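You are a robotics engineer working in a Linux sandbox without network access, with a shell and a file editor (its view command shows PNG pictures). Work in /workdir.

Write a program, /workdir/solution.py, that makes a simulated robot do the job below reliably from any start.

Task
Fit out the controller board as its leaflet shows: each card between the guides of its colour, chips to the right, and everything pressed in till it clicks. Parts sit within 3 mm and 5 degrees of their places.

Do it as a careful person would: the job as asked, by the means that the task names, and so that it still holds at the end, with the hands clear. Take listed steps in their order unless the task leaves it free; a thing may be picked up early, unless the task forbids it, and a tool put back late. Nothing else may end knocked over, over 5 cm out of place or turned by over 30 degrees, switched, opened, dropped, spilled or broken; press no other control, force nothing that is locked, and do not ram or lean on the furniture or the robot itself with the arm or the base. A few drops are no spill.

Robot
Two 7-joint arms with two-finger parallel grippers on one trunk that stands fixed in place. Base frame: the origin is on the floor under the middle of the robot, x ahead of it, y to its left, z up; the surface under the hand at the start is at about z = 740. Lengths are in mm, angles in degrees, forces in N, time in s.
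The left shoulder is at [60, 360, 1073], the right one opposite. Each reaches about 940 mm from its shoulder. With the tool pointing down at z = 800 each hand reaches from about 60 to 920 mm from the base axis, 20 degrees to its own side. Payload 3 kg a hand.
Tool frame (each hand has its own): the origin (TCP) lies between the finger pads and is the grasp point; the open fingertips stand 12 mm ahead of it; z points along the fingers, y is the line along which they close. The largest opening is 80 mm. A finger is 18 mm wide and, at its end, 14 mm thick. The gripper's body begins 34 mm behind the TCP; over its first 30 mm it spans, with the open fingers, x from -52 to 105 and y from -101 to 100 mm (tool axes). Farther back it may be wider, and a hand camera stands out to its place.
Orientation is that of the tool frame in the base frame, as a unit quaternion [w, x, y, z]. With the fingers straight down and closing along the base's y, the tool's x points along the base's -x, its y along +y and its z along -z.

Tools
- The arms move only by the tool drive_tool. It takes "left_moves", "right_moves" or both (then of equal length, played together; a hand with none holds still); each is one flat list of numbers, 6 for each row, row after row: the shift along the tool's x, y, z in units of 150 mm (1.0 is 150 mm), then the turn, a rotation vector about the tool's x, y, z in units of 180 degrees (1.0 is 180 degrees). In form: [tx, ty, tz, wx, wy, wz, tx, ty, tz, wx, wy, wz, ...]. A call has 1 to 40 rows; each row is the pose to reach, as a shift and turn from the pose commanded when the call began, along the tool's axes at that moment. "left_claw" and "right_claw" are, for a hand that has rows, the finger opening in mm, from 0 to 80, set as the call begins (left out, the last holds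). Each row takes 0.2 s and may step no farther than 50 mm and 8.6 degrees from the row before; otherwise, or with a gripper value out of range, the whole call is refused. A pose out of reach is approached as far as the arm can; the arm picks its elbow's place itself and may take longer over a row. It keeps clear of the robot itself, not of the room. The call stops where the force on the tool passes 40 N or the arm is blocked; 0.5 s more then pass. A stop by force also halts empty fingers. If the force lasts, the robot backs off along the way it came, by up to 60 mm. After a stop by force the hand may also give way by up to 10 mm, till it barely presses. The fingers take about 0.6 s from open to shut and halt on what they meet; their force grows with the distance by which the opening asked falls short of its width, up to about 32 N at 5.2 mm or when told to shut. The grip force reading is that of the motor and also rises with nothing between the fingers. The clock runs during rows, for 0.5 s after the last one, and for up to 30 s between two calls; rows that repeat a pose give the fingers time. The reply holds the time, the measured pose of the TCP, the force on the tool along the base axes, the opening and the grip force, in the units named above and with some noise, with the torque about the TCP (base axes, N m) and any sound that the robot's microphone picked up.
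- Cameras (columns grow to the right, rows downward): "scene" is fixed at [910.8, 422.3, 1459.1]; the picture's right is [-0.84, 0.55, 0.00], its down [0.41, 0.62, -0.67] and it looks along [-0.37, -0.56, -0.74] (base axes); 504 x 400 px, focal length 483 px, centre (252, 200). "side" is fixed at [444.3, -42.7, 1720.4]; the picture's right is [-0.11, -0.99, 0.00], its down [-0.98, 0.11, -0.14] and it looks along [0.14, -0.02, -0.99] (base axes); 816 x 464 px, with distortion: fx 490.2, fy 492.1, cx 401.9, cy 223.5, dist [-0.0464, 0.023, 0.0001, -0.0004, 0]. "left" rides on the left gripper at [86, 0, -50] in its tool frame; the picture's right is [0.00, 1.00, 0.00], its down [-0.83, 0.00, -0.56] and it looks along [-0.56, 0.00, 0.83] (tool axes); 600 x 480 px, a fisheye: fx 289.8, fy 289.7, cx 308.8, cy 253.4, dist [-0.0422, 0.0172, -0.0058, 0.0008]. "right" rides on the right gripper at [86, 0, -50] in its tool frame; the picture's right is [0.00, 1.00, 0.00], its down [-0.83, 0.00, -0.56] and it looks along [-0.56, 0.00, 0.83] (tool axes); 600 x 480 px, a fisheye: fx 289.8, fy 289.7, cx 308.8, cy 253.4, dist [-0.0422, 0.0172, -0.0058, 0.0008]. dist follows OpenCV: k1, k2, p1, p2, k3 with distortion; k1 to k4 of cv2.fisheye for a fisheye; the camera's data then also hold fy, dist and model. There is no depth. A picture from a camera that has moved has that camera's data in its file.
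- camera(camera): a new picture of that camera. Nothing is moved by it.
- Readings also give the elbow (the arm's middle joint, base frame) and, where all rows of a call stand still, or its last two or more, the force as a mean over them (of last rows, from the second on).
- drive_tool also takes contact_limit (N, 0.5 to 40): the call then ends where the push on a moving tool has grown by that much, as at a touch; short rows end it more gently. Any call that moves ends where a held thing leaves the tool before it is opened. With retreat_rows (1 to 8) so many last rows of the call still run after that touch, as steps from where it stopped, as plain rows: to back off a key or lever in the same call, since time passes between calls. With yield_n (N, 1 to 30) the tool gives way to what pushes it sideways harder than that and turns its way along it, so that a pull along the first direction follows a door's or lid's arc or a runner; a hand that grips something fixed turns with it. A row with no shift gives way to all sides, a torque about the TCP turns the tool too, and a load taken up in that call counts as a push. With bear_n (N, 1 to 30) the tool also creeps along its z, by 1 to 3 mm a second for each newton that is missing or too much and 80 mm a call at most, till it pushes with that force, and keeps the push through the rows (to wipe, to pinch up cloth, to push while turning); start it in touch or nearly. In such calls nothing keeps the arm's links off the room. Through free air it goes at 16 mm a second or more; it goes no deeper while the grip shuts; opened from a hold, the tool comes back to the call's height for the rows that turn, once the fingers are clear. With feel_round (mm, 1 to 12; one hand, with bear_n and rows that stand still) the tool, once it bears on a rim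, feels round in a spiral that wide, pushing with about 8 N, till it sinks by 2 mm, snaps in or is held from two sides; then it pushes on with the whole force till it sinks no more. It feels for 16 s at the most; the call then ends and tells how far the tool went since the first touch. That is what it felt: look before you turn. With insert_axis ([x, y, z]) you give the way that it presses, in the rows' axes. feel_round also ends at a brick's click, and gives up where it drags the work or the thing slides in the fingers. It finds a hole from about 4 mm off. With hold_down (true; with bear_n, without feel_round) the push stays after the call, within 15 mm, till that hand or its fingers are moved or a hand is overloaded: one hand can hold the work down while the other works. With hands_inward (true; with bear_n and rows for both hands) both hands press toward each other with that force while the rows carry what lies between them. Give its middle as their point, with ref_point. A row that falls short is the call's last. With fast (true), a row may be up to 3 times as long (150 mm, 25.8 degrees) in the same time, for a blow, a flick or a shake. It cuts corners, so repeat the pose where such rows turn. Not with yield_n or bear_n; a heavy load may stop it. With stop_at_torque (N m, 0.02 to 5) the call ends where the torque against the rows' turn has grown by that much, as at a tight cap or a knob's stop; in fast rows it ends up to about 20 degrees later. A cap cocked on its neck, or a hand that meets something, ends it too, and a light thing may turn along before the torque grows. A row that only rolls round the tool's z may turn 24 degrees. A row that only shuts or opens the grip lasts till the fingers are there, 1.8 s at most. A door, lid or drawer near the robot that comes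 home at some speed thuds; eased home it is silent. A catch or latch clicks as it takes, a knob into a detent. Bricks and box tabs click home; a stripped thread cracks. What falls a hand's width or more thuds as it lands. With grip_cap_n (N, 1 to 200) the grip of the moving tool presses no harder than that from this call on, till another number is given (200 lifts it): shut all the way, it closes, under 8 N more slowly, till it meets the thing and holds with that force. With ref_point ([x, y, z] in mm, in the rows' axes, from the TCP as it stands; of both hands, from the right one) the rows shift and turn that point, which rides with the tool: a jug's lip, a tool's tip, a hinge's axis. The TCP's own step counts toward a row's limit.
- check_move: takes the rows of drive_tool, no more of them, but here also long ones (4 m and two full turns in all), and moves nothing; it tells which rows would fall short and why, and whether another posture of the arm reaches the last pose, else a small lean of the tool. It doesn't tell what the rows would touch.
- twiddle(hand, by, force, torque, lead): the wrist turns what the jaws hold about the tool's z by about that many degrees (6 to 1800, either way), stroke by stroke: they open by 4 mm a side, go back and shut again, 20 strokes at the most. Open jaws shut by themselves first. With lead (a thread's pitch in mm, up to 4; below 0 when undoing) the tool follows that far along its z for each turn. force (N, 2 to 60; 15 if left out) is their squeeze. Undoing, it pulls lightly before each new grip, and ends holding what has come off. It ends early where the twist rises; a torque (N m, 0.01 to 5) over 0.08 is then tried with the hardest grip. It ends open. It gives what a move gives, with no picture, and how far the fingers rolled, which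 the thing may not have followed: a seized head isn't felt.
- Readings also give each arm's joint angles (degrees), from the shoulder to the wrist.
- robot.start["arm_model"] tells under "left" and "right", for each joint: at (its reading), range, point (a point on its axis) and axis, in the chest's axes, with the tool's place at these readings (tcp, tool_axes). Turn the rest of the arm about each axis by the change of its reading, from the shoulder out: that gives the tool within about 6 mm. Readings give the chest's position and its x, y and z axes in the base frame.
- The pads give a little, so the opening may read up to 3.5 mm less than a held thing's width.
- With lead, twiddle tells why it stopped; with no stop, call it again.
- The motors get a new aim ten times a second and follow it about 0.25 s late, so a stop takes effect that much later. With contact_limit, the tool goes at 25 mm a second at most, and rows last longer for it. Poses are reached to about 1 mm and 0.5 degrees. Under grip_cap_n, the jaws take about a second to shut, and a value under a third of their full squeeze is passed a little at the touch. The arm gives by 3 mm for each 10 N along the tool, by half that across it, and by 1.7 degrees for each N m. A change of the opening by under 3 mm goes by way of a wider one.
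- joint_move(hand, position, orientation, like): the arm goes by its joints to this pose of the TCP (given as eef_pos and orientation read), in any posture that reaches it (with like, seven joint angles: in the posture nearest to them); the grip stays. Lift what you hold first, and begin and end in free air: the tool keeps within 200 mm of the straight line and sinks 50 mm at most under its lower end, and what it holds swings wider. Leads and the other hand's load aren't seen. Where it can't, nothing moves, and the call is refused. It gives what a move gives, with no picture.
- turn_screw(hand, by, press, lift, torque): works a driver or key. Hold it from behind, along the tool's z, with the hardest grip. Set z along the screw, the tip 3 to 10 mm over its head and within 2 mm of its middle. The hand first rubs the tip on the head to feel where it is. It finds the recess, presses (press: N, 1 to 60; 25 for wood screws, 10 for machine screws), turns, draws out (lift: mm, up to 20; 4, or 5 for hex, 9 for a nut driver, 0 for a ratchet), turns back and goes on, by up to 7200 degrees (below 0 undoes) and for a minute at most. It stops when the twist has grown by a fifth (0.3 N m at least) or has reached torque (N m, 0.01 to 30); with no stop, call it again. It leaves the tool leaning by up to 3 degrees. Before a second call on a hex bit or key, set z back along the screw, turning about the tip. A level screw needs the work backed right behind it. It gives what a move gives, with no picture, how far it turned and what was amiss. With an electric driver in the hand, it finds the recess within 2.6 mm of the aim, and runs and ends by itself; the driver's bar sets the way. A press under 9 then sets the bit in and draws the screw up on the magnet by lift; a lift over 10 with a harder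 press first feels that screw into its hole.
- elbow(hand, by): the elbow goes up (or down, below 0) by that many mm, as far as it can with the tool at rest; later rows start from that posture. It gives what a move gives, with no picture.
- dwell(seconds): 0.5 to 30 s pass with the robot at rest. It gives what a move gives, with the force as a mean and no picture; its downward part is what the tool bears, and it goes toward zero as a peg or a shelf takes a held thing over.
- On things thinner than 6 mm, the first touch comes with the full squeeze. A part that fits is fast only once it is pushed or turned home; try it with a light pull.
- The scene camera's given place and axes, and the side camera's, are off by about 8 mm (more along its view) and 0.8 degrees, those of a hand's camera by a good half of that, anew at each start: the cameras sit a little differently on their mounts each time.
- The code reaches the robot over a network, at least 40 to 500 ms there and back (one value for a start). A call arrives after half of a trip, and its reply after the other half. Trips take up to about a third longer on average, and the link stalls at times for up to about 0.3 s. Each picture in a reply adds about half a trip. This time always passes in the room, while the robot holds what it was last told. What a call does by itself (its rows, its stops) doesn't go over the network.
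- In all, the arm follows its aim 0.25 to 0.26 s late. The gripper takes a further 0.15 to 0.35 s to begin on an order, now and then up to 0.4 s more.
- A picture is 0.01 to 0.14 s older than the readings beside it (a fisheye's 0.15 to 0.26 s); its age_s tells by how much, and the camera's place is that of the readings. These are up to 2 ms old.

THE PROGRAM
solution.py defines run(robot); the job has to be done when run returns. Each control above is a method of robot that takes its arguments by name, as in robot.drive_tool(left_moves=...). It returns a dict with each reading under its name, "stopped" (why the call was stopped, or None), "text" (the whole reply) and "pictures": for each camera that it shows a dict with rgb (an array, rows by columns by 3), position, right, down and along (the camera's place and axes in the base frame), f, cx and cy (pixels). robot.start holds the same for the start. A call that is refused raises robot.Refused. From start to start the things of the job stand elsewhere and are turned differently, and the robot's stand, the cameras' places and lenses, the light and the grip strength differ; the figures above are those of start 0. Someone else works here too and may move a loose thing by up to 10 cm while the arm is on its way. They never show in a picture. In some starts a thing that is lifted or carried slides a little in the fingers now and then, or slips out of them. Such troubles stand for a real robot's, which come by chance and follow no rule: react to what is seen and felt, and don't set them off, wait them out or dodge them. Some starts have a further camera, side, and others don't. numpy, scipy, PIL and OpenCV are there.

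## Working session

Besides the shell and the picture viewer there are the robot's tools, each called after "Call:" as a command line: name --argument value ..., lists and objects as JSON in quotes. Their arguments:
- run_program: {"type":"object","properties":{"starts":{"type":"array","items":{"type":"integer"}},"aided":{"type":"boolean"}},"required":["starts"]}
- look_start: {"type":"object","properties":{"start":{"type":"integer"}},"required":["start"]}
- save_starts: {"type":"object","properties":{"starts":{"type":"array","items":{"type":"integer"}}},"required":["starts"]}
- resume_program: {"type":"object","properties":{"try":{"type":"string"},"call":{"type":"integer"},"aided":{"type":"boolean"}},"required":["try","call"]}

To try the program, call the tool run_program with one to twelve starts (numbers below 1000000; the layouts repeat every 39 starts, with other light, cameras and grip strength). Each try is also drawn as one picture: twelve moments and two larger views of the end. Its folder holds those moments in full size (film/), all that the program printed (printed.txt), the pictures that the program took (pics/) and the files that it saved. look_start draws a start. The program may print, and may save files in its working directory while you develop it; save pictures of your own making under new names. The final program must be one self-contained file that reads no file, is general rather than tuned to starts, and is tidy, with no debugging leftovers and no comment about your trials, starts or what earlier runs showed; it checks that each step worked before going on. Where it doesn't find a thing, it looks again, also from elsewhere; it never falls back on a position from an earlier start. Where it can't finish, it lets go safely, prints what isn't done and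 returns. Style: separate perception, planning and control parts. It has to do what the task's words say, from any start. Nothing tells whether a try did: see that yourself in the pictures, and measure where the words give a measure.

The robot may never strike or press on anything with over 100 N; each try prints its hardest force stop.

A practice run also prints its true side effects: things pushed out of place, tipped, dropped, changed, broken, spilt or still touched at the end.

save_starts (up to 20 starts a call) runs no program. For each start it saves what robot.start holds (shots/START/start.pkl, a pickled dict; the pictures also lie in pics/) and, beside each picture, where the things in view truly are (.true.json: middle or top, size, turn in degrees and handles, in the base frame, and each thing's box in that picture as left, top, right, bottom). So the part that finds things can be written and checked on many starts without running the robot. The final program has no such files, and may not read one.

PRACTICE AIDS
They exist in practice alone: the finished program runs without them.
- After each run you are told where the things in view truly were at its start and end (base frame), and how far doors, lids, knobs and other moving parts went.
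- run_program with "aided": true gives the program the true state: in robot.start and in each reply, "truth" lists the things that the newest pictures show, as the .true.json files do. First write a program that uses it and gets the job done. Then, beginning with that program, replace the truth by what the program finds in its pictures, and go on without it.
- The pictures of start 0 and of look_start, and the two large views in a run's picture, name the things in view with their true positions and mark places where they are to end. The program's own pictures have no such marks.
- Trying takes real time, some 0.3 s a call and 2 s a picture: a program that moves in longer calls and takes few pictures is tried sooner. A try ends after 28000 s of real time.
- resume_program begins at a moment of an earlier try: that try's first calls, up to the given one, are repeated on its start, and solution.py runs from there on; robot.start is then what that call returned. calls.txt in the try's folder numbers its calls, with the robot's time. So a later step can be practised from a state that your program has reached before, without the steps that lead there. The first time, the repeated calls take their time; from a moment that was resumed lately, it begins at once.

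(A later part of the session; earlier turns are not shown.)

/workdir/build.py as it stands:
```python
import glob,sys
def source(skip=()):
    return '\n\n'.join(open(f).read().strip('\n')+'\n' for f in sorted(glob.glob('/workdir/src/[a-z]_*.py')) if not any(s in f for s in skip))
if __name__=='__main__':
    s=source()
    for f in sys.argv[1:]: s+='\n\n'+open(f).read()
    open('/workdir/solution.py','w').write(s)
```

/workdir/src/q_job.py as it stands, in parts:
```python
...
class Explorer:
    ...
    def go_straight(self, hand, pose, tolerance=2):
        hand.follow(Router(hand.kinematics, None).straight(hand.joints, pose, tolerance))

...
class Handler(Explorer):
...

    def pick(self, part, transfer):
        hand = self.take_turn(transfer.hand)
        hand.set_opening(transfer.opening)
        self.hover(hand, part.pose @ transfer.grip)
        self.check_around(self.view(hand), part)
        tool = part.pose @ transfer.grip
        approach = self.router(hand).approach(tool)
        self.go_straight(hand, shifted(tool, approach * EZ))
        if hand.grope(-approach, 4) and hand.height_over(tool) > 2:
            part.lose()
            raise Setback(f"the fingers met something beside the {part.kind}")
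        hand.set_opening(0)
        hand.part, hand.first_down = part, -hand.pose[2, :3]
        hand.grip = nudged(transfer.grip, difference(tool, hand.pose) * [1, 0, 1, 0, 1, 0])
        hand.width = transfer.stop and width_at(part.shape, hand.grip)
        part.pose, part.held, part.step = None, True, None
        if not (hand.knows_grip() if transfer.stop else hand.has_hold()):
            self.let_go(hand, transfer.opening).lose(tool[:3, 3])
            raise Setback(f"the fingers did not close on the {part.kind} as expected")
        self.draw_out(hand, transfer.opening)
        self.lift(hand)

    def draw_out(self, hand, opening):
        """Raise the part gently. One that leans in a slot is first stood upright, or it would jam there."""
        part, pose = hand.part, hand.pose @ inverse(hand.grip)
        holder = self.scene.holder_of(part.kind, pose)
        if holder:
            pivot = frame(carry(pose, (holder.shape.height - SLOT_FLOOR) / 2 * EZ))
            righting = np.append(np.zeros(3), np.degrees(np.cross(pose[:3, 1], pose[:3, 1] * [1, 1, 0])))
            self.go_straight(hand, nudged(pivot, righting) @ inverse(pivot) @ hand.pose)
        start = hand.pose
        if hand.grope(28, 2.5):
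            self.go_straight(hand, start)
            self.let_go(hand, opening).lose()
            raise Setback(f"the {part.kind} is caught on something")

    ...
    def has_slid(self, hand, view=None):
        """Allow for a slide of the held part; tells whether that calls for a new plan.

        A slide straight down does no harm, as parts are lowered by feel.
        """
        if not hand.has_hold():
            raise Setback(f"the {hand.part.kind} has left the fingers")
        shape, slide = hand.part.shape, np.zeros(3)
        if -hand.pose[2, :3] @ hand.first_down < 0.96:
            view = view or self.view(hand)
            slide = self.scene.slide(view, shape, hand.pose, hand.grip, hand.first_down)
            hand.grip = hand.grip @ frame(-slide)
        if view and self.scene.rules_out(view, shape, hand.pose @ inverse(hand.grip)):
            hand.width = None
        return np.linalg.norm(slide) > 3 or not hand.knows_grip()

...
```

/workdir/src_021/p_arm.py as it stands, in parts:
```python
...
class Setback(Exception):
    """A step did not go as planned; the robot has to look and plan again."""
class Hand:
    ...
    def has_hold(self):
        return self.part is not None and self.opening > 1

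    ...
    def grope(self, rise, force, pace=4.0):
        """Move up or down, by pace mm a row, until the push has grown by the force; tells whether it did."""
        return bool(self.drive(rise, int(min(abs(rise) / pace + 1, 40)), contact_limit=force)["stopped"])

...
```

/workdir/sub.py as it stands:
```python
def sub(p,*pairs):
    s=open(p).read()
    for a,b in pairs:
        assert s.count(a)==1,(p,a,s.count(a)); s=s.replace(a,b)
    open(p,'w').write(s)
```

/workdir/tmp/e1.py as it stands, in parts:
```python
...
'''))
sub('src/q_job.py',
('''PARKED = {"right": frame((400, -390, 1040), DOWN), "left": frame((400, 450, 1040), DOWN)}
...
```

```bash
cd /workdir; f(){ sed -n "/^PICK #$2 /,/^PICK #$3 /p" runs/022_start$1/log.txt | cut -c1-175 | sed 's/the force on the tool changed.*/TOUCH/' | head -${4:-40}; echo; }; f 542 45 9999 22; grep -n "42\.\|force" runs/022_start542/calls.txt | head; grep -B6 -A3 "passed\|over 40\|40 N" runs/022_start542/log.txt | cut -c1-200; f 541 160 9999 36; grep -h HEIGHTS runs/022*/log.txt
```

```text
PICK #45 relay [530.5,-60.4,767.5] right w21 open35 tilt35 cost8.3
    #47 92s r drive [400.1,-389.8,1040.1] F[0.4,-1.,-0.8] w35.5 
!! #47 the right arm has no free way
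PICK #47 relay [559.9,-181.7,767.5] right w21 open35 tilt35 cost8.3
    #48 95s r drive [400.1,-389.8,1040.1] F[0.3,0.,0.] w35.5 
    v14 track relay [-0.4,0.2,-0.] [-0.,0.,0.3] g0.73
    #53 102s r grope4 [558.9,-180.4,778.7] F[0.,0.4,0.] w35.5 
    #54 104s r drive [558.9,-180.3,778.9] F[-0.4,-0.4,0.1] w20.4 
    #55 106s r grope2.5 [559.3,-180.1,807.5] F[0.,-0.6,0.3] w20.4 
  PLACE #57 loosely tool[862.2,-58.1,801.4] tilt35 rel30
    v15 TRUE [-0.1,-0.3,0.4] tilt 0 vs 0
    #63 118s r grope2.5 [862.,-58.,803.3] F[-0.3,0.8,-1.6] w20.4 TOUCH
    #64 125s r feel3/3 [861.2,-57.8,800.9] F[1.5,-0.3,1.4] w20.4 first touch: [-0.3, 0.1, -1.9] it sank and bears again, or is held from two sides
    #65 126s r drive [861.1,-57.8,800.7] F[0.8,0.2,-0.9] w30.5 
PICK #67 relay [530.5,-60.4,767.5] right w21 open35 tilt25 cost8.7
    #68 130s r drive [861.6,-57.6,865.] F[0.1,-0.2,0.3] w35.7 
    v16 track relay [-0.3,0.1,0.] [0.,0.,-1.1] g0.54
    #74 138s r grope4 [532.7,-60.1,784.7] F[-0.4,-0.2,-0.2] w35.7 
    #75 140s r drive [532.7,-60.3,784.6] F[0.8,0.2,-0.6] w20.3 
    #76 142s r grope2.5 [532.9,-60.5,812.2] F[-0.2,-0.6,-0.9] w20.3 
  PLACE #78 loosely tool[860.7,-105.1,807.1] tilt25 rel30
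    v17 TRUE [0.6,0.4,-0.1] tilt 1 vs 0

77:77 142.8 s joint_move
133:133 242.4 s drive_tool
191:191 342.9 s joint_move
    #336 602s r drive [814.3,-115.1,793.9] F[0.5,-0.5,0.1] w32.0 
PRESS #338 fuse right [819.,-102.3,798.9] tilt15
    #339 605s r drive [814.6,-114.7,876.8] F[-0.5,0.2,-0.3] w0.0 
    v44 track fuse [-0.3,0.,0.] [-0.,0.,0.1] g0.94
    #344 613s r grope4 [820.1,-102.9,806.] F[-0.1,0.5,-0.4] w0.0 the force on the tool changed by as much as was as
    #345 614s r grope20 [820.,-102.2,800.2] F[-4.5,-2.2,17.5] w0.0 
    #346 616s r grope28 [820.4,-101.5,799.7] F[0.7,0.6,0.1] w4.8 heard: snap the force on the tool passed its limit at 42 N (th
PICK #348 orange plug [847.5,-308.,759.5] right w21 open35 tilt10 cost4.9
    #349 620s r drive [820.9,-101.2,864.] F[-0.1,0.8,-0.2] w34.6 
    v45 track orange plug [-0.1,0.3,0.] [0.,-0.,0.2] g0.62
PICK #160 relay [464.,-136.9,767.5] right w28 open42 tilt5 cost4.6
    #161 280s r drive [763.6,-58.9,862.5] F[-0.1,-0.1,-0.8] w42.3 
    v26 track relay [0.6,0.2,-0.] [-0.,0.,-0.2] g0.87
    #166 288s r grope4 [464.9,-135.6,780.] F[0.4,0.1,0.5] w42.3 
    #167 289s r drive [465.,-136.1,780.3] F[0.,0.5,-0.1] w27.2 
    #168 292s r grope2.5 [465.2,-136.5,807.2] F[0.5,0.2,-1.6] w27.2 
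  PLACE #171 home tool[763.2,-104.,795.3] tilt5 rel42
    #172 298s r joint [763.2,-103.5,890.5] F[0.9,-0.5,1.2] w0.2 heard: thud 
    v27 TRUE [-53.9,-0.2,91.] tilt 0 vs 0
!! #174 the relay has left the fingers
    #176 301s r drive [763.,-103.5,890.5] F[0.8,0.,0.1] w0.2 the held thing left the tool; the commanded pose i
SEEK v28-31 [('relay', '[703.9,-80.7,768.] up0.05')] lost []
PICK #189 relay [703.9,-80.7,768.] right w44 open58 tilt12 cost19.1
    #190 332s r drive [735.6,-88.,898.4] F[-0.4,-0.6,0.5] w57.9 
    v32 track relay [-0.1,0.1,0.1] [-0.6,0.1,0.1] g0.91
    #195 339s r grope4 [710.1,-89.3,782.7] F[-0.6,-0.9,0.2] w57.9 
    #196 340s r drive [710.,-89.4,782.7] F[0.9,0.3,1.] w43.0 
    #197 343s r grope2.5 [710.7,-89.6,811.1] F[-0.7,0.5,0.8] w43.0 
  PLACE #199 table tool[374.5,126.8,755.4] tilt30 rel58
    v33 TRUE [-0.,-5.2,6.9] tilt 91 vs 90
    v33 inhand [0.,0.,0.]
ASIDE
    #206 359s r grope3 [398.8,-40.4,766.8] F[0.,-0.1,-0.4] w32.5 TOUCH
    #207 361s r drive [398.9,-40.6,767.3] F[0.2,-0.2,0.2] w47.7 
SEEK v34-37 [('relay', '[386.,-24.6,754.] up0.00')] lost []
PICK #223 relay [386.,-24.6,754.] left w21 open35 tilt45 cost12.0
    #225 397s l drive [400.,450.,1040.1] F[0.4,-0.2,-0.2] w35.5 
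    v38 track relay [-0.2,0.2,0.] [0.2,-0.,0.] g0.95
    #230 406s l grope4 [375.3,-37.3,755.7] F[-0.5,-0.4,-0.5] w35.5 
    #231 408s l drive [375.5,-37.6,755.8] F[0.9,-0.2,0.6] w20.5 
    #232 410s l grope2.5 [374.1,-37.2,783.9] F[-0.1,0.,0.] w20.5 
  PLACE #234 table tool[401.3,-41.3,784.3] tilt45 rel35
    v39 TRUE [0.3,-0.2,-0.1] tilt 0 vs 0
    v39 inhand [0.,0.,0.]
    v40 TRUE [0.3,0.1,-0.1] tilt 0 vs 0
    v40 inhand [0.,0.,0.]

HEIGHTS v48 [0.1,-0.,0.3,0.3,0.5,0.4,0.3,0.9,0.8,0.5,0.5,-0.3,-0.4]
HEIGHTS v59 [-0.1,-0.5,-0.,-0.4,-0.1,0.,0.,0.4,0.7,-0.5,-0.1,-0.5,0.8]
HEIGHTS v51 [-0.1,-0.2,0.,-0.5,-0.1,-0.4,-0.4,0.3,-0.1,0.2,-0.1,-0.4,0.5]
HEIGHTS v50 [0.1,-0.3,0.,-0.3,0.,-0.5,-0.4,0.5,0.3,-0.4,-0.5,-0.7,-0.6]
HEIGHTS v52 [-0.3,-0.5,-0.2,-0.5,-0.4,-0.4,-0.7,0.,-0.4,-0.5,-0.3,-0.8,0.2]
HEIGHTS v49 [-0.4,-0.9,-0.2,-0.5,-0.5,-0.8,-0.2,0.2,0.2,-0.5,-0.7,-0.6,-0.3]
HEIGHTS v62 [0.2,0.,0.6,0.1,0.4,0.3,0.5,1.1,0.9,0.8,0.7,0.5,0.7]
HEIGHTS v49 [-0.,-0.2,0.3,0.1,0.3,0.1,0.1,0.9,0.5,0.4,0.1,-0.1,0.1]
HEIGHTS v48 [-0.5,-0.5,-0.4,-0.2,-0.3,-0.2,-0.4,0.5,0.4,0.,-0.1,-0.5,0.7]
HEIGHTS v51 [-0.,-0.3,0.1,-0.3,-0.1,-0.3,-0.6,0.3,0.1,0.,-0.,-0.6,0.2]
HEIGHTS v64 [-0.,-0.1,0.3,0.1,0.5,0.5,0.5,1.1,0.9,0.6,0.8,-0.,0.2]
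HEIGHTS v49 [0.,-0.4,-0.1,-0.7,0.,0.,-0.5,0.2,0.9,-0.1,0.2,0.,-0.3]
```

```bash
cd /workdir; cat > tmp/e3.py <<'E'
import sys; sys.path.insert(0,'/workdir')
from sub import sub
sub('src/q_job.py',
('''        start = hand.pose
        if hand.grope(28, 2.5):
            self.go_straight(hand, start)
''','''        start, caught = hand.pose, hand.grope(28, 2.5)
        self.check_hold(hand)
        if caught:
            self.go_straight(hand, start)
'''),
('''        if not hand.has_hold():
            raise Setback(f"the {hand.part.kind} has left the fingers")
        shape, slide''','''        self.check_hold(hand)
        shape, slide'''),
('''    def pick(self, part, transfer):
''','''    def check_hold(self, hand):
        if not hand.has_hold():
            raise Setback(f"the {hand.part.kind} has left the fingers")

    def pick(self, part, transfer):
'''))
E
python tmp/e3.py; python build.py log.py drop.py
```

```text
(no output)
```

Call:
run_program --starts '[543,544,545,547,556,563,568,574,549,554,559,567]' --aided true

```text
start 543: the program ran to its end; ended at 541 s after 322 calls; force stops 0; side effects: ctl fuse is still touched; picture: runs/023_start543/film.png
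truly, at the start (base frame, mm): white circuit card middle [625.0, 113.0, 787.0], turned -90.0 degrees; red circuit card middle [625.0, 40.0, 787.0], turned -90.0 degrees; yellow circuit card middle [625.0, 184.0, 787.0], turned -90.0 degrees; green circuit card middle [625.0, 76.0, 787.0], turned -90.0 degrees; blue circuit card middle [625.0, 148.0, 787.0], turned -90.0 degrees; relay middle [541.0, -19.0, 762.0], turned 40.0 degrees; blade fuse middle [732.0, -258.0, 744.0], turned 166.0 degrees; relay middle [877.0, -240.0, 762.0], turned -11.0 degrees; blade fuse middle [643.0, -288.0, 744.0], turned 79.0 degrees; green loop plug middle [799.0, -259.0, 759.0], turned 66.0 degrees; orange loop plug middle [543.0, -249.0, 759.0], turned 35.0 degrees; capacitor middle [538.0, -170.0, 763.0], turned 14.0 degrees; memory cell middle [650.0, -372.0, 757.0], turned -161.0 degrees; card stand middle [625.0, 115.0, 753.0], turned -90.0 degrees; parts block middle [625.0, -118.0, 747.0], turned -90.0 degrees
truly, at the end (base frame, mm): white circuit card middle [788.0, 135.0, 797.0], turned -90.0 degrees; red circuit card middle [788.0, 97.0, 797.0], turned -90.0 degrees; yellow circuit card middle [788.0, 61.0, 797.0], turned -90.0 degrees; green circuit card middle [788.0, 25.0, 797.0], turned -90.0 degrees; blue circuit card middle [788.0, -11.0, 797.0], turned -90.0 degrees; relay middle [813.0, -105.0, 777.0], turned -90.0 degrees; blade fuse middle [625.0, -147.0, 782.0], turned -90.0 degrees; relay middle [813.0, -58.0, 777.0], turned 90.0 degrees; blade fuse middle [643.0, -288.0, 744.0], turned 79.0 degrees; green loop plug middle [799.0, -259.0, 759.0], turned 66.0 degrees; orange loop plug middle [543.0, -249.0, 759.0], turned 35.0 degrees; capacitor middle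 [810.0, -153.0, 776.0], turned 151.0 degrees; memory cell middle [745.0, -153.0, 770.0], turned 101.0 degrees; parts block middle [625.0, -118.0, 747.0], turned -90.0 degrees; card stand middle [625.0, 115.0, 753.0], turned -90.0 degrees; force sensor middle [635.0, 525.0, 752.0], turned -90.0 degrees
Trying again, as dropped on purpose.
Trying again, as dropped on purpose.
Trying again, as the right arm has no free way.
Trying again, as the right arm has no free way.
Trying again, as the right arm has no free way.
Trying again, as the right arm has no free way.
Trying again, as the right arm has no free way.
Trying again, as the right arm has no free way.
Trying again, as the right arm has no free way.
Trying again, as the right arm has no free way.
Trying again, as the right arm has no free way.
Trying again, as the right arm has no free way.
Trying again, as the right arm has no free way.
Trying again, as the right arm has no free way.
Trying again, as the right arm has no free way.
Trying again, as the right arm has no free way.
Trying again, as the right arm has no free way.
Trying again, as the right arm has no free way.
Trying again, as the right arm has no free way.
Trying again, as the right arm has no free way.
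Trying again, as the right arm has no free way.
Trying again, as the right arm has no free way.
Trying again, as the right arm has no free way.
Trying again, as the right arm has no free way.
Trying again, as the right arm has no free way.
Trying again, as the right arm has no free way.
Giving up, as too many tries failed.
While withdrawing, the right arm has no free way.
While withdrawing, the right arm has no free way.
Not done: fuse, fuse, orange plug, green plug.
cpu 112 sim 541 calls 322

start 544: the program ran to its end; ended at 1049 s after 550 calls; force stops 0; side effects: none; picture: runs/023_start544/film.png
truly, at the start (base frame, mm): white circuit card middle [558.0, 110.0, 787.0], turned -78.0 degrees; red circuit card middle [574.0, 38.0, 787.0], turned -78.0 degrees; yellow circuit card middle [543.0, 179.0, 787.0], turned -78.0 degrees; green circuit card middle [566.0, 73.0, 787.0], turned -78.0 degrees; blue circuit card middle [551.0, 144.0, 787.0], turned -78.0 degrees; relay middle [625.0, 241.0, 762.0], turned -8.0 degrees; blade fuse middle [523.0, -23.0, 744.0], turned -30.0 degrees; relay middle [472.0, -205.0, 762.0], turned 162.0 degrees; blade fuse middle [686.0, -361.0, 744.0], turned 107.0 degrees; green loop plug middle [588.0, -261.0, 759.0], turned -73.0 degrees; orange loop plug middle [434.0, -42.0, 759.0], turned -45.0 degrees; capacitor middle [762.0, -341.0, 763.0], turned -162.0 degrees; memory cell middle [685.0, -292.0, 757.0], turned -46.0 degrees; card stand middle [558.0, 112.0, 753.0], turned -78.0 degrees; parts block middle [575.0, -118.0, 747.0], turned -90.0 degrees
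truly, at the end (base frame, mm): white circuit card middle [738.0, 135.0, 797.0], turned -90.0 degrees; red circuit card middle [738.0, 97.0, 797.0], turned -90.0 degrees; yellow circuit card middle [738.0, 61.0, 797.0], turned -90.0 degrees; green circuit card middle [738.0, 25.0, 797.0], turned -90.0 degrees; blue circuit card middle [738.0, -11.0, 797.0], turned -90.0 degrees; relay middle [763.0, -105.0, 777.0], turned 90.0 degrees; blade fuse middle [714.0, -105.0, 770.0], turned 90.0 degrees; relay middle [763.0, -58.0, 777.0], turned 90.0 degrees; blade fuse middle [714.0, -58.0, 770.0], turned 90.0 degrees; green loop plug middle [665.0, -50.0, 774.0], turned -90.0 degrees; orange loop plug middle [665.0, -108.0, 774.0], turned -89.0 degrees; capacitor middle [760.0, -153.0, 776.0], turned -32.0 degrees; memory cell middle [695.0, -153.0, 770.0], turned -67.0 degrees; force sensor middle [585.0, 525.0, 752.0], turned -90.0 degrees; stop button middle [665.0, 520.0, 752.0], turned -90.0 degrees; parts block middle [576.0, -116.0, 747.0], turned -90.0 degrees
Trying again, as dropped on purpose.
Trying again, as dropped on purpose.
Trying again, as dropped on purpose.
All parts have clicked home.
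cpu 160 sim 1048 calls 550

start 545: the program ran to its end; ended at 1293 s after 705 calls; force stops 0; side effects: none; picture: runs/023_start545/film.png
truly, at the start (base frame, mm): white circuit card middle [635.0, 108.0, 787.0], turned -89.0 degrees; red circuit card middle [636.0, 34.0, 787.0], turned -89.0 degrees; yellow circuit card middle [635.0, 178.0, 787.0], turned -89.0 degrees; green circuit card middle [636.0, 70.0, 787.0], turned -89.0 degrees; blue circuit card middle [635.0, 142.0, 787.0], turned -89.0 degrees; relay middle [561.0, -98.0, 762.0], turned -25.0 degrees; blade fuse middle [866.0, -321.0, 744.0], turned -70.0 degrees; relay middle [653.0, -312.0, 762.0], turned 161.0 degrees; blade fuse middle [593.0, -30.0, 744.0], turned 131.0 degrees; green loop plug middle [825.0, -251.0, 759.0], turned -89.0 degrees; orange loop plug middle [797.0, -334.0, 759.0], turned -163.0 degrees; capacitor middle [587.0, -166.0, 763.0], turned 174.0 degrees; memory cell middle [609.0, -109.0, 757.0], turned -32.0 degrees; card stand middle [635.0, 110.0, 753.0], turned -89.0 degrees; parts block middle [675.0, -118.0, 747.0], turned -90.0 degrees; force sensor middle [685.0, 525.0, 752.0], turned -90.0 degrees
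truly, at the end (base frame, mm): white circuit card middle [838.0, 135.0, 797.0], turned -90.0 degrees; red circuit card middle [838.0, 97.0, 797.0], turned -90.0 degrees; yellow circuit card middle [838.0, 61.0, 797.0], turned -90.0 degrees; green circuit card middle [838.0, 25.0, 797.0], turned -90.0 degrees; blue circuit card middle [838.0, -11.0, 797.0], turned -90.0 degrees; relay middle [863.0, -105.0, 777.0], turned -90.0 degrees; blade fuse middle [814.0, -105.0, 770.0], turned 90.0 degrees; relay middle [864.0, -57.0, 778.0], turned 90.0 degrees; blade fuse middle [814.0, -58.0, 770.0], turned 90.0 degrees; green loop plug middle [765.0, -49.0, 774.0], turned -90.0 degrees; orange loop plug middle [765.0, -108.0, 774.0], turned 90.0 degrees; capacitor middle [860.0, -153.0, 776.0], turned 66.0 degrees; memory cell middle [795.0, -153.0, 770.0], turned -63.0 degrees; force sensor middle [685.0, 525.0, 752.0], turned -90.0 degrees
Trying again, as dropped on purpose.
Trying again, as dropped on purpose.
Trying again, as something is no longer where it was.
Trying again, as the fingers did not close on the relay as expected.
Trying again, as dropped on purpose.
All parts have clicked home.
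cpu 210 sim 1293 calls 705

start 547: the program ran to its end; ended at 1070 s after 575 calls; force stops 0; side effects: none; picture: runs/023_start547/film.png
truly, at the start (base frame, mm): white circuit card middle [574.0, 144.0, 787.0], turned -108.0 degrees; red circuit card middle [551.0, 74.0, 787.0], turned -108.0 degrees; yellow circuit card middle [596.0, 211.0, 787.0], turned -108.0 degrees; green circuit card middle [562.0, 108.0, 787.0], turned -108.0 degrees; blue circuit card middle [585.0, 177.0, 787.0], turned -108.0 degrees; relay middle [740.0, -292.0, 762.0], turned -79.0 degrees; blade fuse middle [627.0, -421.0, 744.0], turned -140.0 degrees; relay middle [558.0, 12.0, 762.0], turned 93.0 degrees; blade fuse middle [654.0, -319.0, 744.0], turned 83.0 degrees; green loop plug middle [453.0, -18.0, 759.0], turned 31.0 degrees; orange loop plug middle [599.0, -236.0, 759.0], turned 25.0 degrees; capacitor middle [503.0, -199.0, 763.0], turned -60.0 degrees; memory cell middle [717.0, -242.0, 757.0], turned -164.0 degrees; card stand middle [574.0, 146.0, 753.0], turned -108.0 degrees; parts block middle [575.0, -118.0, 747.0], turned -90.0 degrees
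truly, at the end (base frame, mm): white circuit card middle [738.0, 135.0, 797.0], turned -90.0 degrees; red circuit card middle [738.0, 97.0, 797.0], turned -90.0 degrees; yellow circuit card middle [738.0, 61.0, 797.0], turned -90.0 degrees; green circuit card middle [738.0, 25.0, 797.0], turned -90.0 degrees; blue circuit card middle [738.0, -11.0, 797.0], turned -90.0 degrees; relay middle [763.0, -105.0, 777.0], turned -90.0 degrees; blade fuse middle [714.0, -105.0, 770.0], turned 90.0 degrees; relay middle [763.0, -58.0, 777.0], turned -90.0 degrees; blade fuse middle [714.0, -58.0, 770.0], turned -90.0 degrees; green loop plug middle [665.0, -50.0, 774.0], turned -90.0 degrees; orange loop plug middle [665.0, -108.0, 774.0], turned -90.0 degrees; capacitor middle [760.0, -153.0, 776.0], turned 174.0 degrees; memory cell middle [695.0, -153.0, 770.0], turned 10.0 degrees; force sensor middle [585.0, 525.0, 752.0], turned -90.0 degrees; stop button middle [665.0, 520.0, 752.0], turned -90.0 degrees; parts block middle [575.0, -118.0, 747.0], turned -90.0 degrees
Trying again, as the right arm was stopped on its way.
Trying again, as the fingers did not close on the blue card as expected.
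Trying again, as dropped on purpose.
Trying again, as dropped on purpose.
Trying again, as dropped on purpose.
All parts have clicked home.
cpu 165 sim 1070 calls 575

start 556: the program ran to its end; ended at 2351 s after 1279 calls; force stops 0; side effects: none; picture: runs/023_start556/film.png
truly, at the start (base frame, mm): white circuit card middle [567.0, 76.0, 787.0], turned -84.0 degrees; red circuit card middle [574.0, 3.0, 787.0], turned -84.0 degrees; yellow circuit card middle [559.0, 146.0, 787.0], turned -84.0 degrees; green circuit card middle [571.0, 39.0, 787.0], turned -84.0 degrees; blue circuit card middle [563.0, 110.0, 787.0], turned -84.0 degrees; relay middle [483.0, -61.0, 762.0], turned 7.0 degrees; blade fuse middle [623.0, -381.0, 744.0], turned -55.0 degrees; relay middle [709.0, 229.0, 762.0], turned -26.0 degrees; blade fuse middle [727.0, -325.0, 744.0], turned 44.0 degrees; green loop plug middle [563.0, -423.0, 759.0], turned 130.0 degrees; orange loop plug middle [433.0, 1.0, 759.0], turned 84.0 degrees; capacitor middle [439.0, -200.0, 763.0], turned -114.0 degrees; memory cell middle [784.0, -298.0, 757.0], turned 14.0 degrees; card stand middle [567.0, 78.0, 753.0], turned -84.0 degrees; parts block middle [575.0, -168.0, 747.0], turned -90.0 degrees
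truly, at the end (base frame, mm): white circuit card middle [738.0, 85.0, 797.0], turned -90.0 degrees; red circuit card middle [738.0, 47.0, 797.0], turned -90.0 degrees; yellow circuit card middle [738.0, 11.0, 797.0], turned -90.0 degrees; green circuit card middle [738.0, -25.0, 797.0], turned -90.0 degrees; blue circuit card middle [738.0, -61.0, 797.0], turned -90.0 degrees; relay middle [763.0, -108.0, 777.0], turned -90.0 degrees; blade fuse middle [419.0, -140.0, 755.0], turned -90.0 degrees; relay middle [763.0, -155.0, 777.0], turned 90.0 degrees; blade fuse middle [714.0, -108.0, 770.0], turned -90.0 degrees; green loop plug middle [563.0, -423.0, 759.0], turned 130.0 degrees; orange loop plug middle [433.0, 1.0, 759.0], turned 84.0 degrees; capacitor middle [760.0, -203.0, 776.0], turned 19.0 degrees; memory cell middle [695.0, -203.0, 770.0], turned -56.0 degrees; force sensor middle [585.0, 475.0, 752.0], turned -90.0 degrees; stop button middle [665.0, 470.0, 752.0], turned -90.0 degrees; parts block middle [576.0, -169.0, 747.0], turned -90.0 degrees
Trying again, as dropped on purpose.
Trying again, as dropped on purpose.
Trying again, as dropped on purpose.
Giving up, as too many tries failed.
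Not done: fuse, orange plug, green plug.
cpu 396 sim 2351 calls 1279

start 563: the program ran to its end; ended at 913 s after 531 calls; force stops 0; side effects: none; picture: runs/023_start563/film.png
truly, at the start (base frame, mm): white circuit card middle [636.0, 88.0, 787.0], turned -90.0 degrees; red circuit card middle [636.0, 14.0, 787.0], turned -90.0 degrees; yellow circuit card middle [636.0, 158.0, 787.0], turned -90.0 degrees; green circuit card middle [636.0, 50.0, 787.0], turned -90.0 degrees; blue circuit card middle [636.0, 122.0, 787.0], turned -90.0 degrees; relay middle [576.0, 230.0, 762.0], turned -36.0 degrees; blade fuse middle [536.0, -66.0, 744.0], turned -107.0 degrees; relay middle [768.0, -269.0, 762.0], turned 97.0 degrees; blade fuse middle [595.0, -63.0, 744.0], turned 52.0 degrees; green loop plug middle [710.0, -387.0, 759.0], turned -164.0 degrees; orange loop plug middle [827.0, -307.0, 759.0], turned -16.0 degrees; capacitor middle [485.0, -252.0, 763.0], turned -51.0 degrees; memory cell middle [681.0, -298.0, 757.0], turned -155.0 degrees; card stand middle [636.0, 89.0, 753.0], turned -90.0 degrees; parts block middle [675.0, -118.0, 747.0], turned -90.0 degrees
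truly, at the end (base frame, mm): white circuit card middle [838.0, 135.0, 797.0], turned -90.0 degrees; red circuit card middle [838.0, 97.0, 797.0], turned -90.0 degrees; yellow circuit card middle [838.0, 61.0, 797.0], turned -90.0 degrees; green circuit card middle [838.0, 25.0, 797.0], turned -90.0 degrees; blue circuit card middle [838.0, -11.0, 797.0], turned -90.0 degrees; relay middle [863.0, -105.0, 778.0], turned -90.0 degrees; blade fuse middle [814.0, -58.0, 770.0], turned 90.0 degrees; relay middle [863.0, -58.0, 778.0], turned 90.0 degrees; blade fuse middle [814.0, -105.0, 770.0], turned 90.0 degrees; green loop plug middle [765.0, -49.0, 774.0], turned 90.0 degrees; orange loop plug middle [765.0, -107.0, 774.0], turned -90.0 degrees; capacitor middle [860.0, -152.0, 776.0], turned -131.0 degrees; memory cell middle [795.0, -153.0, 770.0], turned -123.0 degrees; force sensor middle [685.0, 525.0, 752.0], turned -90.0 degrees
Trying again, as dropped on purpose.
Trying again, as dropped on purpose.
Trying again, as dropped on purpose.
Trying again, as something is no longer where it was.
All parts have clicked home.
cpu 159 sim 912 calls 531

start 568: the program ran to its end; ended at 1130 s after 692 calls; force stops 0; side effects: none; picture: runs/023_start568/film.png
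truly, at the start (base frame, mm): white circuit card middle [675.0, 124.0, 787.0], turned -88.0 degrees; red circuit card middle [678.0, 50.0, 787.0], turned -88.0 degrees; yellow circuit card middle [673.0, 194.0, 787.0], turned -88.0 degrees; green circuit card middle [677.0, 86.0, 787.0], turned -88.0 degrees; blue circuit card middle [674.0, 158.0, 787.0], turned -88.0 degrees; relay middle [703.0, -391.0, 762.0], turned 40.0 degrees; blade fuse middle [694.0, -272.0, 744.0], turned -25.0 degrees; relay middle [549.0, 60.0, 762.0], turned -139.0 degrees; blade fuse middle [721.0, -141.0, 746.0], turned 180.0 degrees; green loop plug middle [744.0, -214.0, 759.0], turned 158.0 degrees; orange loop plug middle [907.0, -245.0, 759.0], turned 11.0 degrees; capacitor middle [808.0, -348.0, 763.0], turned 94.0 degrees; memory cell middle [698.0, -6.0, 757.0], turned -56.0 degrees; card stand middle [675.0, 126.0, 753.0], turned -88.0 degrees; parts block middle [675.0, -118.0, 747.0], turned -90.0 degrees
truly, at the end (base frame, mm): white circuit card middle [838.0, 135.0, 797.0], turned -90.0 degrees; red circuit card middle [838.0, 97.0, 797.0], turned -90.0 degrees; yellow circuit card middle [838.0, 61.0, 797.0], turned -90.0 degrees; green circuit card middle [838.0, 25.0, 797.0], turned -90.0 degrees; blue circuit card middle [838.0, -11.0, 797.0], turned -90.0 degrees; relay middle [864.0, -104.0, 778.0], turned 90.0 degrees; blade fuse middle [813.0, -58.0, 771.0], turned 90.0 degrees; relay middle [864.0, -57.0, 778.0], turned -90.0 degrees; blade fuse middle [814.0, -105.0, 770.0], turned -90.0 degrees; green loop plug middle [765.0, -49.0, 774.0], turned 90.0 degrees; orange loop plug middle [765.0, -107.0, 774.0], turned -90.0 degrees; capacitor middle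 [860.0, -153.0, 776.0], turned 107.0 degrees; memory cell middle [795.0, -153.0, 770.0], turned 86.0 degrees; force sensor middle [685.0, 525.0, 752.0], turned -90.0 degrees
Trying again, as dropped on purpose.
Trying again, as dropped on purpose.
Trying again, as dropped on purpose.
Trying again, as the relay did not click when pressed.
Trying again, as the relay did not click when pressed.
Trying again, as the relay did not click when pressed.
Trying again, as the memory cell has left the fingers.
All parts have clicked home.
cpu 190 sim 1130 calls 692

start 574: the program ran to its end; ended at 1232 s after 716 calls; force stops 0; side effects: none; picture: runs/023_start574/film.png
truly, at the start (base frame, mm): white circuit card middle [656.0, 45.0, 787.0], turned -90.0 degrees; red circuit card middle [657.0, -29.0, 787.0], turned -90.0 degrees; yellow circuit card middle [656.0, 115.0, 787.0], turned -90.0 degrees; green circuit card middle [657.0, 7.0, 787.0], turned -90.0 degrees; blue circuit card middle [656.0, 79.0, 787.0], turned -90.0 degrees; relay middle [694.0, -322.0, 762.0], turned 45.0 degrees; blade fuse middle [565.0, 99.0, 744.0], turned 7.0 degrees; relay middle [525.0, -176.0, 762.0], turned -82.0 degrees; blade fuse middle [718.0, -149.0, 746.0], turned 0.0 degrees; green loop plug middle [822.0, -282.0, 759.0], turned -6.0 degrees; orange loop plug middle [500.0, -281.0, 759.0], turned 117.0 degrees; capacitor middle [785.0, -335.0, 763.0], turned 121.0 degrees; memory cell middle [859.0, -318.0, 757.0], turned -172.0 degrees; card stand middle [656.0, 47.0, 753.0], turned -90.0 degrees; parts block middle [675.0, -168.0, 747.0], turned -90.0 degrees
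truly, at the end (base frame, mm): white circuit card middle [838.0, 85.0, 797.0], turned -90.0 degrees; red circuit card middle [838.0, 47.0, 797.0], turned -90.0 degrees; yellow circuit card middle [838.0, 11.0, 797.0], turned -90.0 degrees; green circuit card middle [838.0, -25.0, 797.0], turned -90.0 degrees; blue circuit card middle [838.0, -61.0, 797.0], turned -90.0 degrees; relay middle [863.0, -155.0, 778.0], turned -90.0 degrees; blade fuse middle [814.0, -108.0, 770.0], turned 90.0 degrees; relay middle [863.0, -108.0, 778.0], turned 90.0 degrees; blade fuse middle [814.0, -155.0, 770.0], turned 90.0 degrees; green loop plug middle [765.0, -99.0, 774.0], turned 90.0 degrees; orange loop plug middle [765.0, -157.0, 774.0], turned -90.0 degrees; capacitor middle [861.0, -203.0, 776.0], turned 56.0 degrees; memory cell middle [795.0, -203.0, 770.0], turned -169.0 degrees; force sensor middle [685.0, 475.0, 752.0], turned -90.0 degrees
Trying again, as the red card has left the fingers.
Trying again, as dropped on purpose.
Trying again, as dropped on purpose.
Trying again, as the capacitor has left the fingers.
Trying again, as dropped on purpose.
Trying again, as the fingers did not close on the capacitor as expected.
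Trying again, as there is no way to take a fuse to its place.
Trying again, as the fingers did not close on the green plug as expected.
All parts have clicked home.
cpu 177 sim 1232 calls 716

start 549: the program ran to its end; ended at 1218 s after 573 calls; force stops 0; side effects: none; picture: runs/023_start549/film.png
truly, at the start (base frame, mm): white circuit card middle [560.0, 77.0, 787.0], turned -96.0 degrees; red circuit card middle [552.0, 4.0, 787.0], turned -96.0 degrees; yellow circuit card middle [567.0, 147.0, 787.0], turned -96.0 degrees; green circuit card middle [556.0, 40.0, 787.0], turned -96.0 degrees; blue circuit card middle [564.0, 111.0, 787.0], turned -96.0 degrees; relay middle [773.0, -211.0, 750.0], turned -22.0 degrees; blade fuse middle [855.0, -265.0, 744.0], turned -83.0 degrees; relay middle [507.0, -291.0, 762.0], turned 150.0 degrees; blade fuse middle [702.0, -265.0, 744.0], turned -179.0 degrees; green loop plug middle [387.0, -134.0, 759.0], turned 67.0 degrees; orange loop plug middle [811.0, -332.0, 759.0], turned 80.0 degrees; capacitor middle [459.0, -82.0, 763.0], turned 109.0 degrees; memory cell middle [763.0, -286.0, 757.0], turned -98.0 degrees; card stand middle [560.0, 79.0, 753.0], turned -96.0 degrees; parts block middle [575.0, -119.0, 747.0], turned -90.0 degrees
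truly, at the end (base frame, mm): white circuit card middle [738.0, 134.0, 797.0], turned -90.0 degrees; red circuit card middle [738.0, 97.0, 797.0], turned -90.0 degrees; yellow circuit card middle [738.0, 61.0, 797.0], turned -90.0 degrees; green circuit card middle [738.0, 25.0, 797.0], turned -90.0 degrees; blue circuit card middle [738.0, -11.0, 797.0], turned -90.0 degrees; relay middle [763.0, -105.0, 777.0], turned 90.0 degrees; blade fuse middle [714.0, -105.0, 770.0], turned 90.0 degrees; relay middle [763.0, -58.0, 777.0], turned 90.0 degrees; blade fuse middle [714.0, -58.0, 770.0], turned -90.0 degrees; green loop plug middle [665.0, -50.0, 774.0], turned -90.0 degrees; orange loop plug middle [665.0, -108.0, 774.0], turned 90.0 degrees; capacitor middle [760.0, -153.0, 776.0], turned 41.0 degrees; memory cell middle [695.0, -153.0, 770.0], turned 77.0 degrees; force sensor middle [585.0, 525.0, 752.0], turned -90.0 degrees; stop button middle [665.0, 520.0, 752.0], turned -90.0 degrees; parts block middle [576.0, -118.0, 747.0], turned -89.0 degrees
Trying again, as dropped on purpose.
Trying again, as dropped on purpose.
Trying again, as the right arm was stopped on its way.
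Trying again, as dropped on purpose.
All parts have clicked home.
cpu 191 sim 1218 calls 573

start 554: the program ran to its end; ended at 908 s after 583 calls; force stops 0; side effects: none; picture: runs/023_start554/film.png
truly, at the start (base frame, mm): white circuit card middle [576.0, 79.0, 787.0], turned -83.0 degrees; red circuit card middle [585.0, 6.0, 787.0], turned -83.0 degrees; yellow circuit card middle [568.0, 149.0, 787.0], turned -83.0 degrees; green circuit card middle [581.0, 42.0, 787.0], turned -83.0 degrees; blue circuit card middle [572.0, 113.0, 787.0], turned -83.0 degrees; relay middle [843.0, -318.0, 762.0], turned 172.0 degrees; blade fuse middle [840.0, -233.0, 758.0], turned 127.0 degrees; relay middle [659.0, -296.0, 762.0], turned -177.0 degrees; blade fuse middle [561.0, -98.0, 744.0], turned 144.0 degrees; green loop plug middle [460.0, -155.0, 759.0], turned 84.0 degrees; orange loop plug middle [500.0, -96.0, 759.0], turned -115.0 degrees; capacitor middle [780.0, -303.0, 763.0], turned 141.0 degrees; memory cell middle [595.0, -299.0, 757.0], turned -64.0 degrees; card stand middle [576.0, 81.0, 753.0], turned -83.0 degrees; parts block middle [625.0, -169.0, 747.0], turned -90.0 degrees
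truly, at the end (base frame, mm): white circuit card middle [788.0, 84.0, 797.0], turned -90.0 degrees; red circuit card middle [788.0, 47.0, 797.0], turned -90.0 degrees; yellow circuit card middle [788.0, 11.0, 797.0], turned -90.0 degrees; green circuit card middle [788.0, -25.0, 797.0], turned -90.0 degrees; blue circuit card middle [788.0, -61.0, 797.0], turned -90.0 degrees; relay middle [813.0, -155.0, 777.0], turned -90.0 degrees; blade fuse middle [764.0, -155.0, 770.0], turned 90.0 degrees; relay middle [813.0, -108.0, 777.0], turned 90.0 degrees; blade fuse middle [764.0, -108.0, 770.0], turned 90.0 degrees; green loop plug middle [715.0, -100.0, 774.0], turned -90.0 degrees; orange loop plug middle [715.0, -158.0, 774.0], turned 89.0 degrees; capacitor middle [810.0, -203.0, 776.0], turned -80.0 degrees; memory cell middle [745.0, -203.0, 770.0], turned -169.0 degrees; force sensor middle [635.0, 475.0, 752.0], turned -90.0 degrees; stop button middle [715.0, 470.0, 752.0], turned -90.0 degrees; parts block middle [624.0, -169.0, 747.0], turned -91.0 degrees
Trying again, as dropped on purpose.
Trying again, as the fingers did not close on the fuse as expected.
Trying again, as dropped on purpose.
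Trying again, as there is no way to take a fuse to its place.
Trying again, as dropped on purpose.
All parts have clicked home.
cpu 151 sim 908 calls 583

start 559: the program ran to its end; ended at 375 s after 226 calls; force stops 0; side effects: ctl relay is still touched; picture: runs/023_start559/film.png
truly, at the start (base frame, mm): white circuit card middle [625.0, 13.0, 787.0], turned -90.0 degrees; red circuit card middle [625.0, -60.0, 787.0], turned -90.0 degrees; yellow circuit card middle [625.0, 84.0, 787.0], turned -90.0 degrees; green circuit card middle [625.0, -24.0, 787.0], turned -90.0 degrees; blue circuit card middle [625.0, 48.0, 787.0], turned -90.0 degrees; relay middle [476.0, -233.0, 762.0], turned 56.0 degrees; blade fuse middle [837.0, -355.0, 744.0], turned 61.0 degrees; relay middle [511.0, -89.0, 762.0], turned -152.0 degrees; blade fuse middle [664.0, -117.0, 744.0], turned -127.0 degrees; green loop plug middle [532.0, -176.0, 759.0], turned -152.0 degrees; orange loop plug middle [595.0, -352.0, 759.0], turned -172.0 degrees; capacitor middle [729.0, -404.0, 763.0], turned -72.0 degrees; memory cell middle [547.0, -437.0, 757.0], turned -32.0 degrees; parts block middle [625.0, -218.0, 747.0], turned -90.0 degrees; card stand middle [625.0, 15.0, 753.0], turned -90.0 degrees
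truly, at the end (base frame, mm): white circuit card middle [788.0, 35.0, 797.0], turned -90.0 degrees; red circuit card middle [788.0, -3.0, 797.0], turned -90.0 degrees; yellow circuit card middle [788.0, -39.0, 797.0], turned -90.0 degrees; green circuit card middle [788.0, -75.0, 797.0], turned -90.0 degrees; blue circuit card middle [788.0, -111.0, 797.0], turned -90.0 degrees; relay middle [475.0, -233.0, 829.0], turned 56.0 degrees; blade fuse middle [837.0, -355.0, 744.0], turned 61.0 degrees; relay middle [461.0, -66.0, 750.0], turned -91.0 degrees; blade fuse middle [664.0, -117.0, 744.0], turned -127.0 degrees; green loop plug middle [532.0, -176.0, 759.0], turned -152.0 degrees; orange loop plug middle [595.0, -352.0, 759.0], turned -172.0 degrees; capacitor middle [729.0, -404.0, 763.0], turned -72.0 degrees; memory cell middle [547.0, -437.0, 757.0], turned -32.0 degrees; parts block middle [625.0, -218.0, 747.0], turned -90.0 degrees; card stand middle [625.0, 15.0, 753.0], turned -90.0 degrees; force sensor middle [635.0, 425.0, 752.0], turned -90.0 degrees
Trying again, as dropped on purpose.
Trying again, as the right arm has no free way.
Trying again, as the right arm has no free way.
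Trying again, as the right arm has no free way.
Trying again, as the right arm has no free way.
Trying again, as the right arm has no free way.
Trying again, as the right arm has no free way.
Trying again, as the right arm has no free way.
Trying again, as the right arm has no free way.
Trying again, as the right arm has no free way.
Trying again, as the right arm has no free way.
Trying again, as the right arm has no free way.
Trying again, as the right arm has no free way.
Trying again, as the right arm has no free way.
Trying again, as the right arm has no free way.
Trying again, as the right arm has no free way.
Trying again, as the right arm has no free way.
Trying again, as the right arm has no free way.
Trying again, as the right arm has no free way.
Trying again, as the right arm has no free way.
Trying again, as the right arm has no free way.
Trying again, as the right arm has no free way.
Trying again, as the right arm has no free way.
Giving up, as too many tries failed.
While withdrawing, the right arm has no free way.
While withdrawing, the right arm has no free way.
Not done: relay, relay, memory cell, capacitor, fuse, fuse, orange plug, green plug.
cpu 101 sim 375 calls 226

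start 567: the program ran to its end; ended at 1283 s after 681 calls; force stops 0; side effects: none; picture: runs/023_start567/film.png
truly, at the start (base frame, mm): white circuit card middle [554.0, 36.0, 787.0], turned -90.0 degrees; red circuit card middle [554.0, -37.0, 787.0], turned -90.0 degrees; yellow circuit card middle [553.0, 107.0, 787.0], turned -90.0 degrees; green circuit card middle [554.0, -1.0, 787.0], turned -90.0 degrees; blue circuit card middle [554.0, 71.0, 787.0], turned -90.0 degrees; relay middle [632.0, -346.0, 762.0], turned 169.0 degrees; blade fuse middle [567.0, -106.0, 744.0], turned -158.0 degrees; relay middle [746.0, -383.0, 762.0], turned -123.0 degrees; blade fuse middle [616.0, -98.0, 745.0], turned 23.0 degrees; green loop plug middle [883.0, -398.0, 759.0], turned 9.0 degrees; orange loop plug middle [534.0, -341.0, 759.0], turned 167.0 degrees; capacitor middle [707.0, -483.0, 763.0], turned -170.0 degrees; memory cell middle [474.0, -150.0, 757.0], turned 115.0 degrees; card stand middle [554.0, 38.0, 753.0], turned -90.0 degrees; parts block middle [575.0, -218.0, 747.0], turned -90.0 degrees; force sensor middle [585.0, 425.0, 752.0], turned -90.0 degrees
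truly, at the end (base frame, mm): white circuit card middle [738.0, 35.0, 797.0], turned -90.0 degrees; red circuit card middle [738.0, -3.0, 797.0], turned -90.0 degrees; yellow circuit card middle [738.0, -39.0, 797.0], turned -90.0 degrees; green circuit card middle [738.0, -75.0, 797.0], turned -90.0 degrees; blue circuit card middle [738.0, -111.0, 797.0], turned -90.0 degrees; relay middle [763.0, -158.0, 777.0], turned 90.0 degrees; blade fuse middle [715.0, -205.0, 770.0], turned 90.0 degrees; relay middle [763.0, -205.0, 777.0], turned -90.0 degrees; blade fuse middle [714.0, -158.0, 770.0], turned -90.0 degrees; green loop plug middle [665.0, -151.0, 775.0], turned 91.0 degrees; orange loop plug middle [665.0, -208.0, 774.0], turned 90.0 degrees; capacitor middle [760.0, -253.0, 776.0], turned -67.0 degrees; memory cell middle [695.0, -253.0, 770.0], turned 15.0 degrees; force sensor middle [585.0, 425.0, 752.0], turned -90.0 degrees; parts block middle [575.0, -219.0, 747.0], turned -90.0 degrees; stop button middle [665.0, 420.0, 752.0], turned -90.0 degrees
Trying again, as the right arm was stopped on its way.
Trying again, as the fingers did not close on the relay as expected.
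Trying again, as the right arm was stopped on its way.
Trying again, as dropped on purpose.
Trying again, as dropped on purpose.
Trying again, as dropped on purpose.
Trying again, as something is no longer where it was.
All parts have clicked home.
cpu 195 sim 1283 calls 681
```

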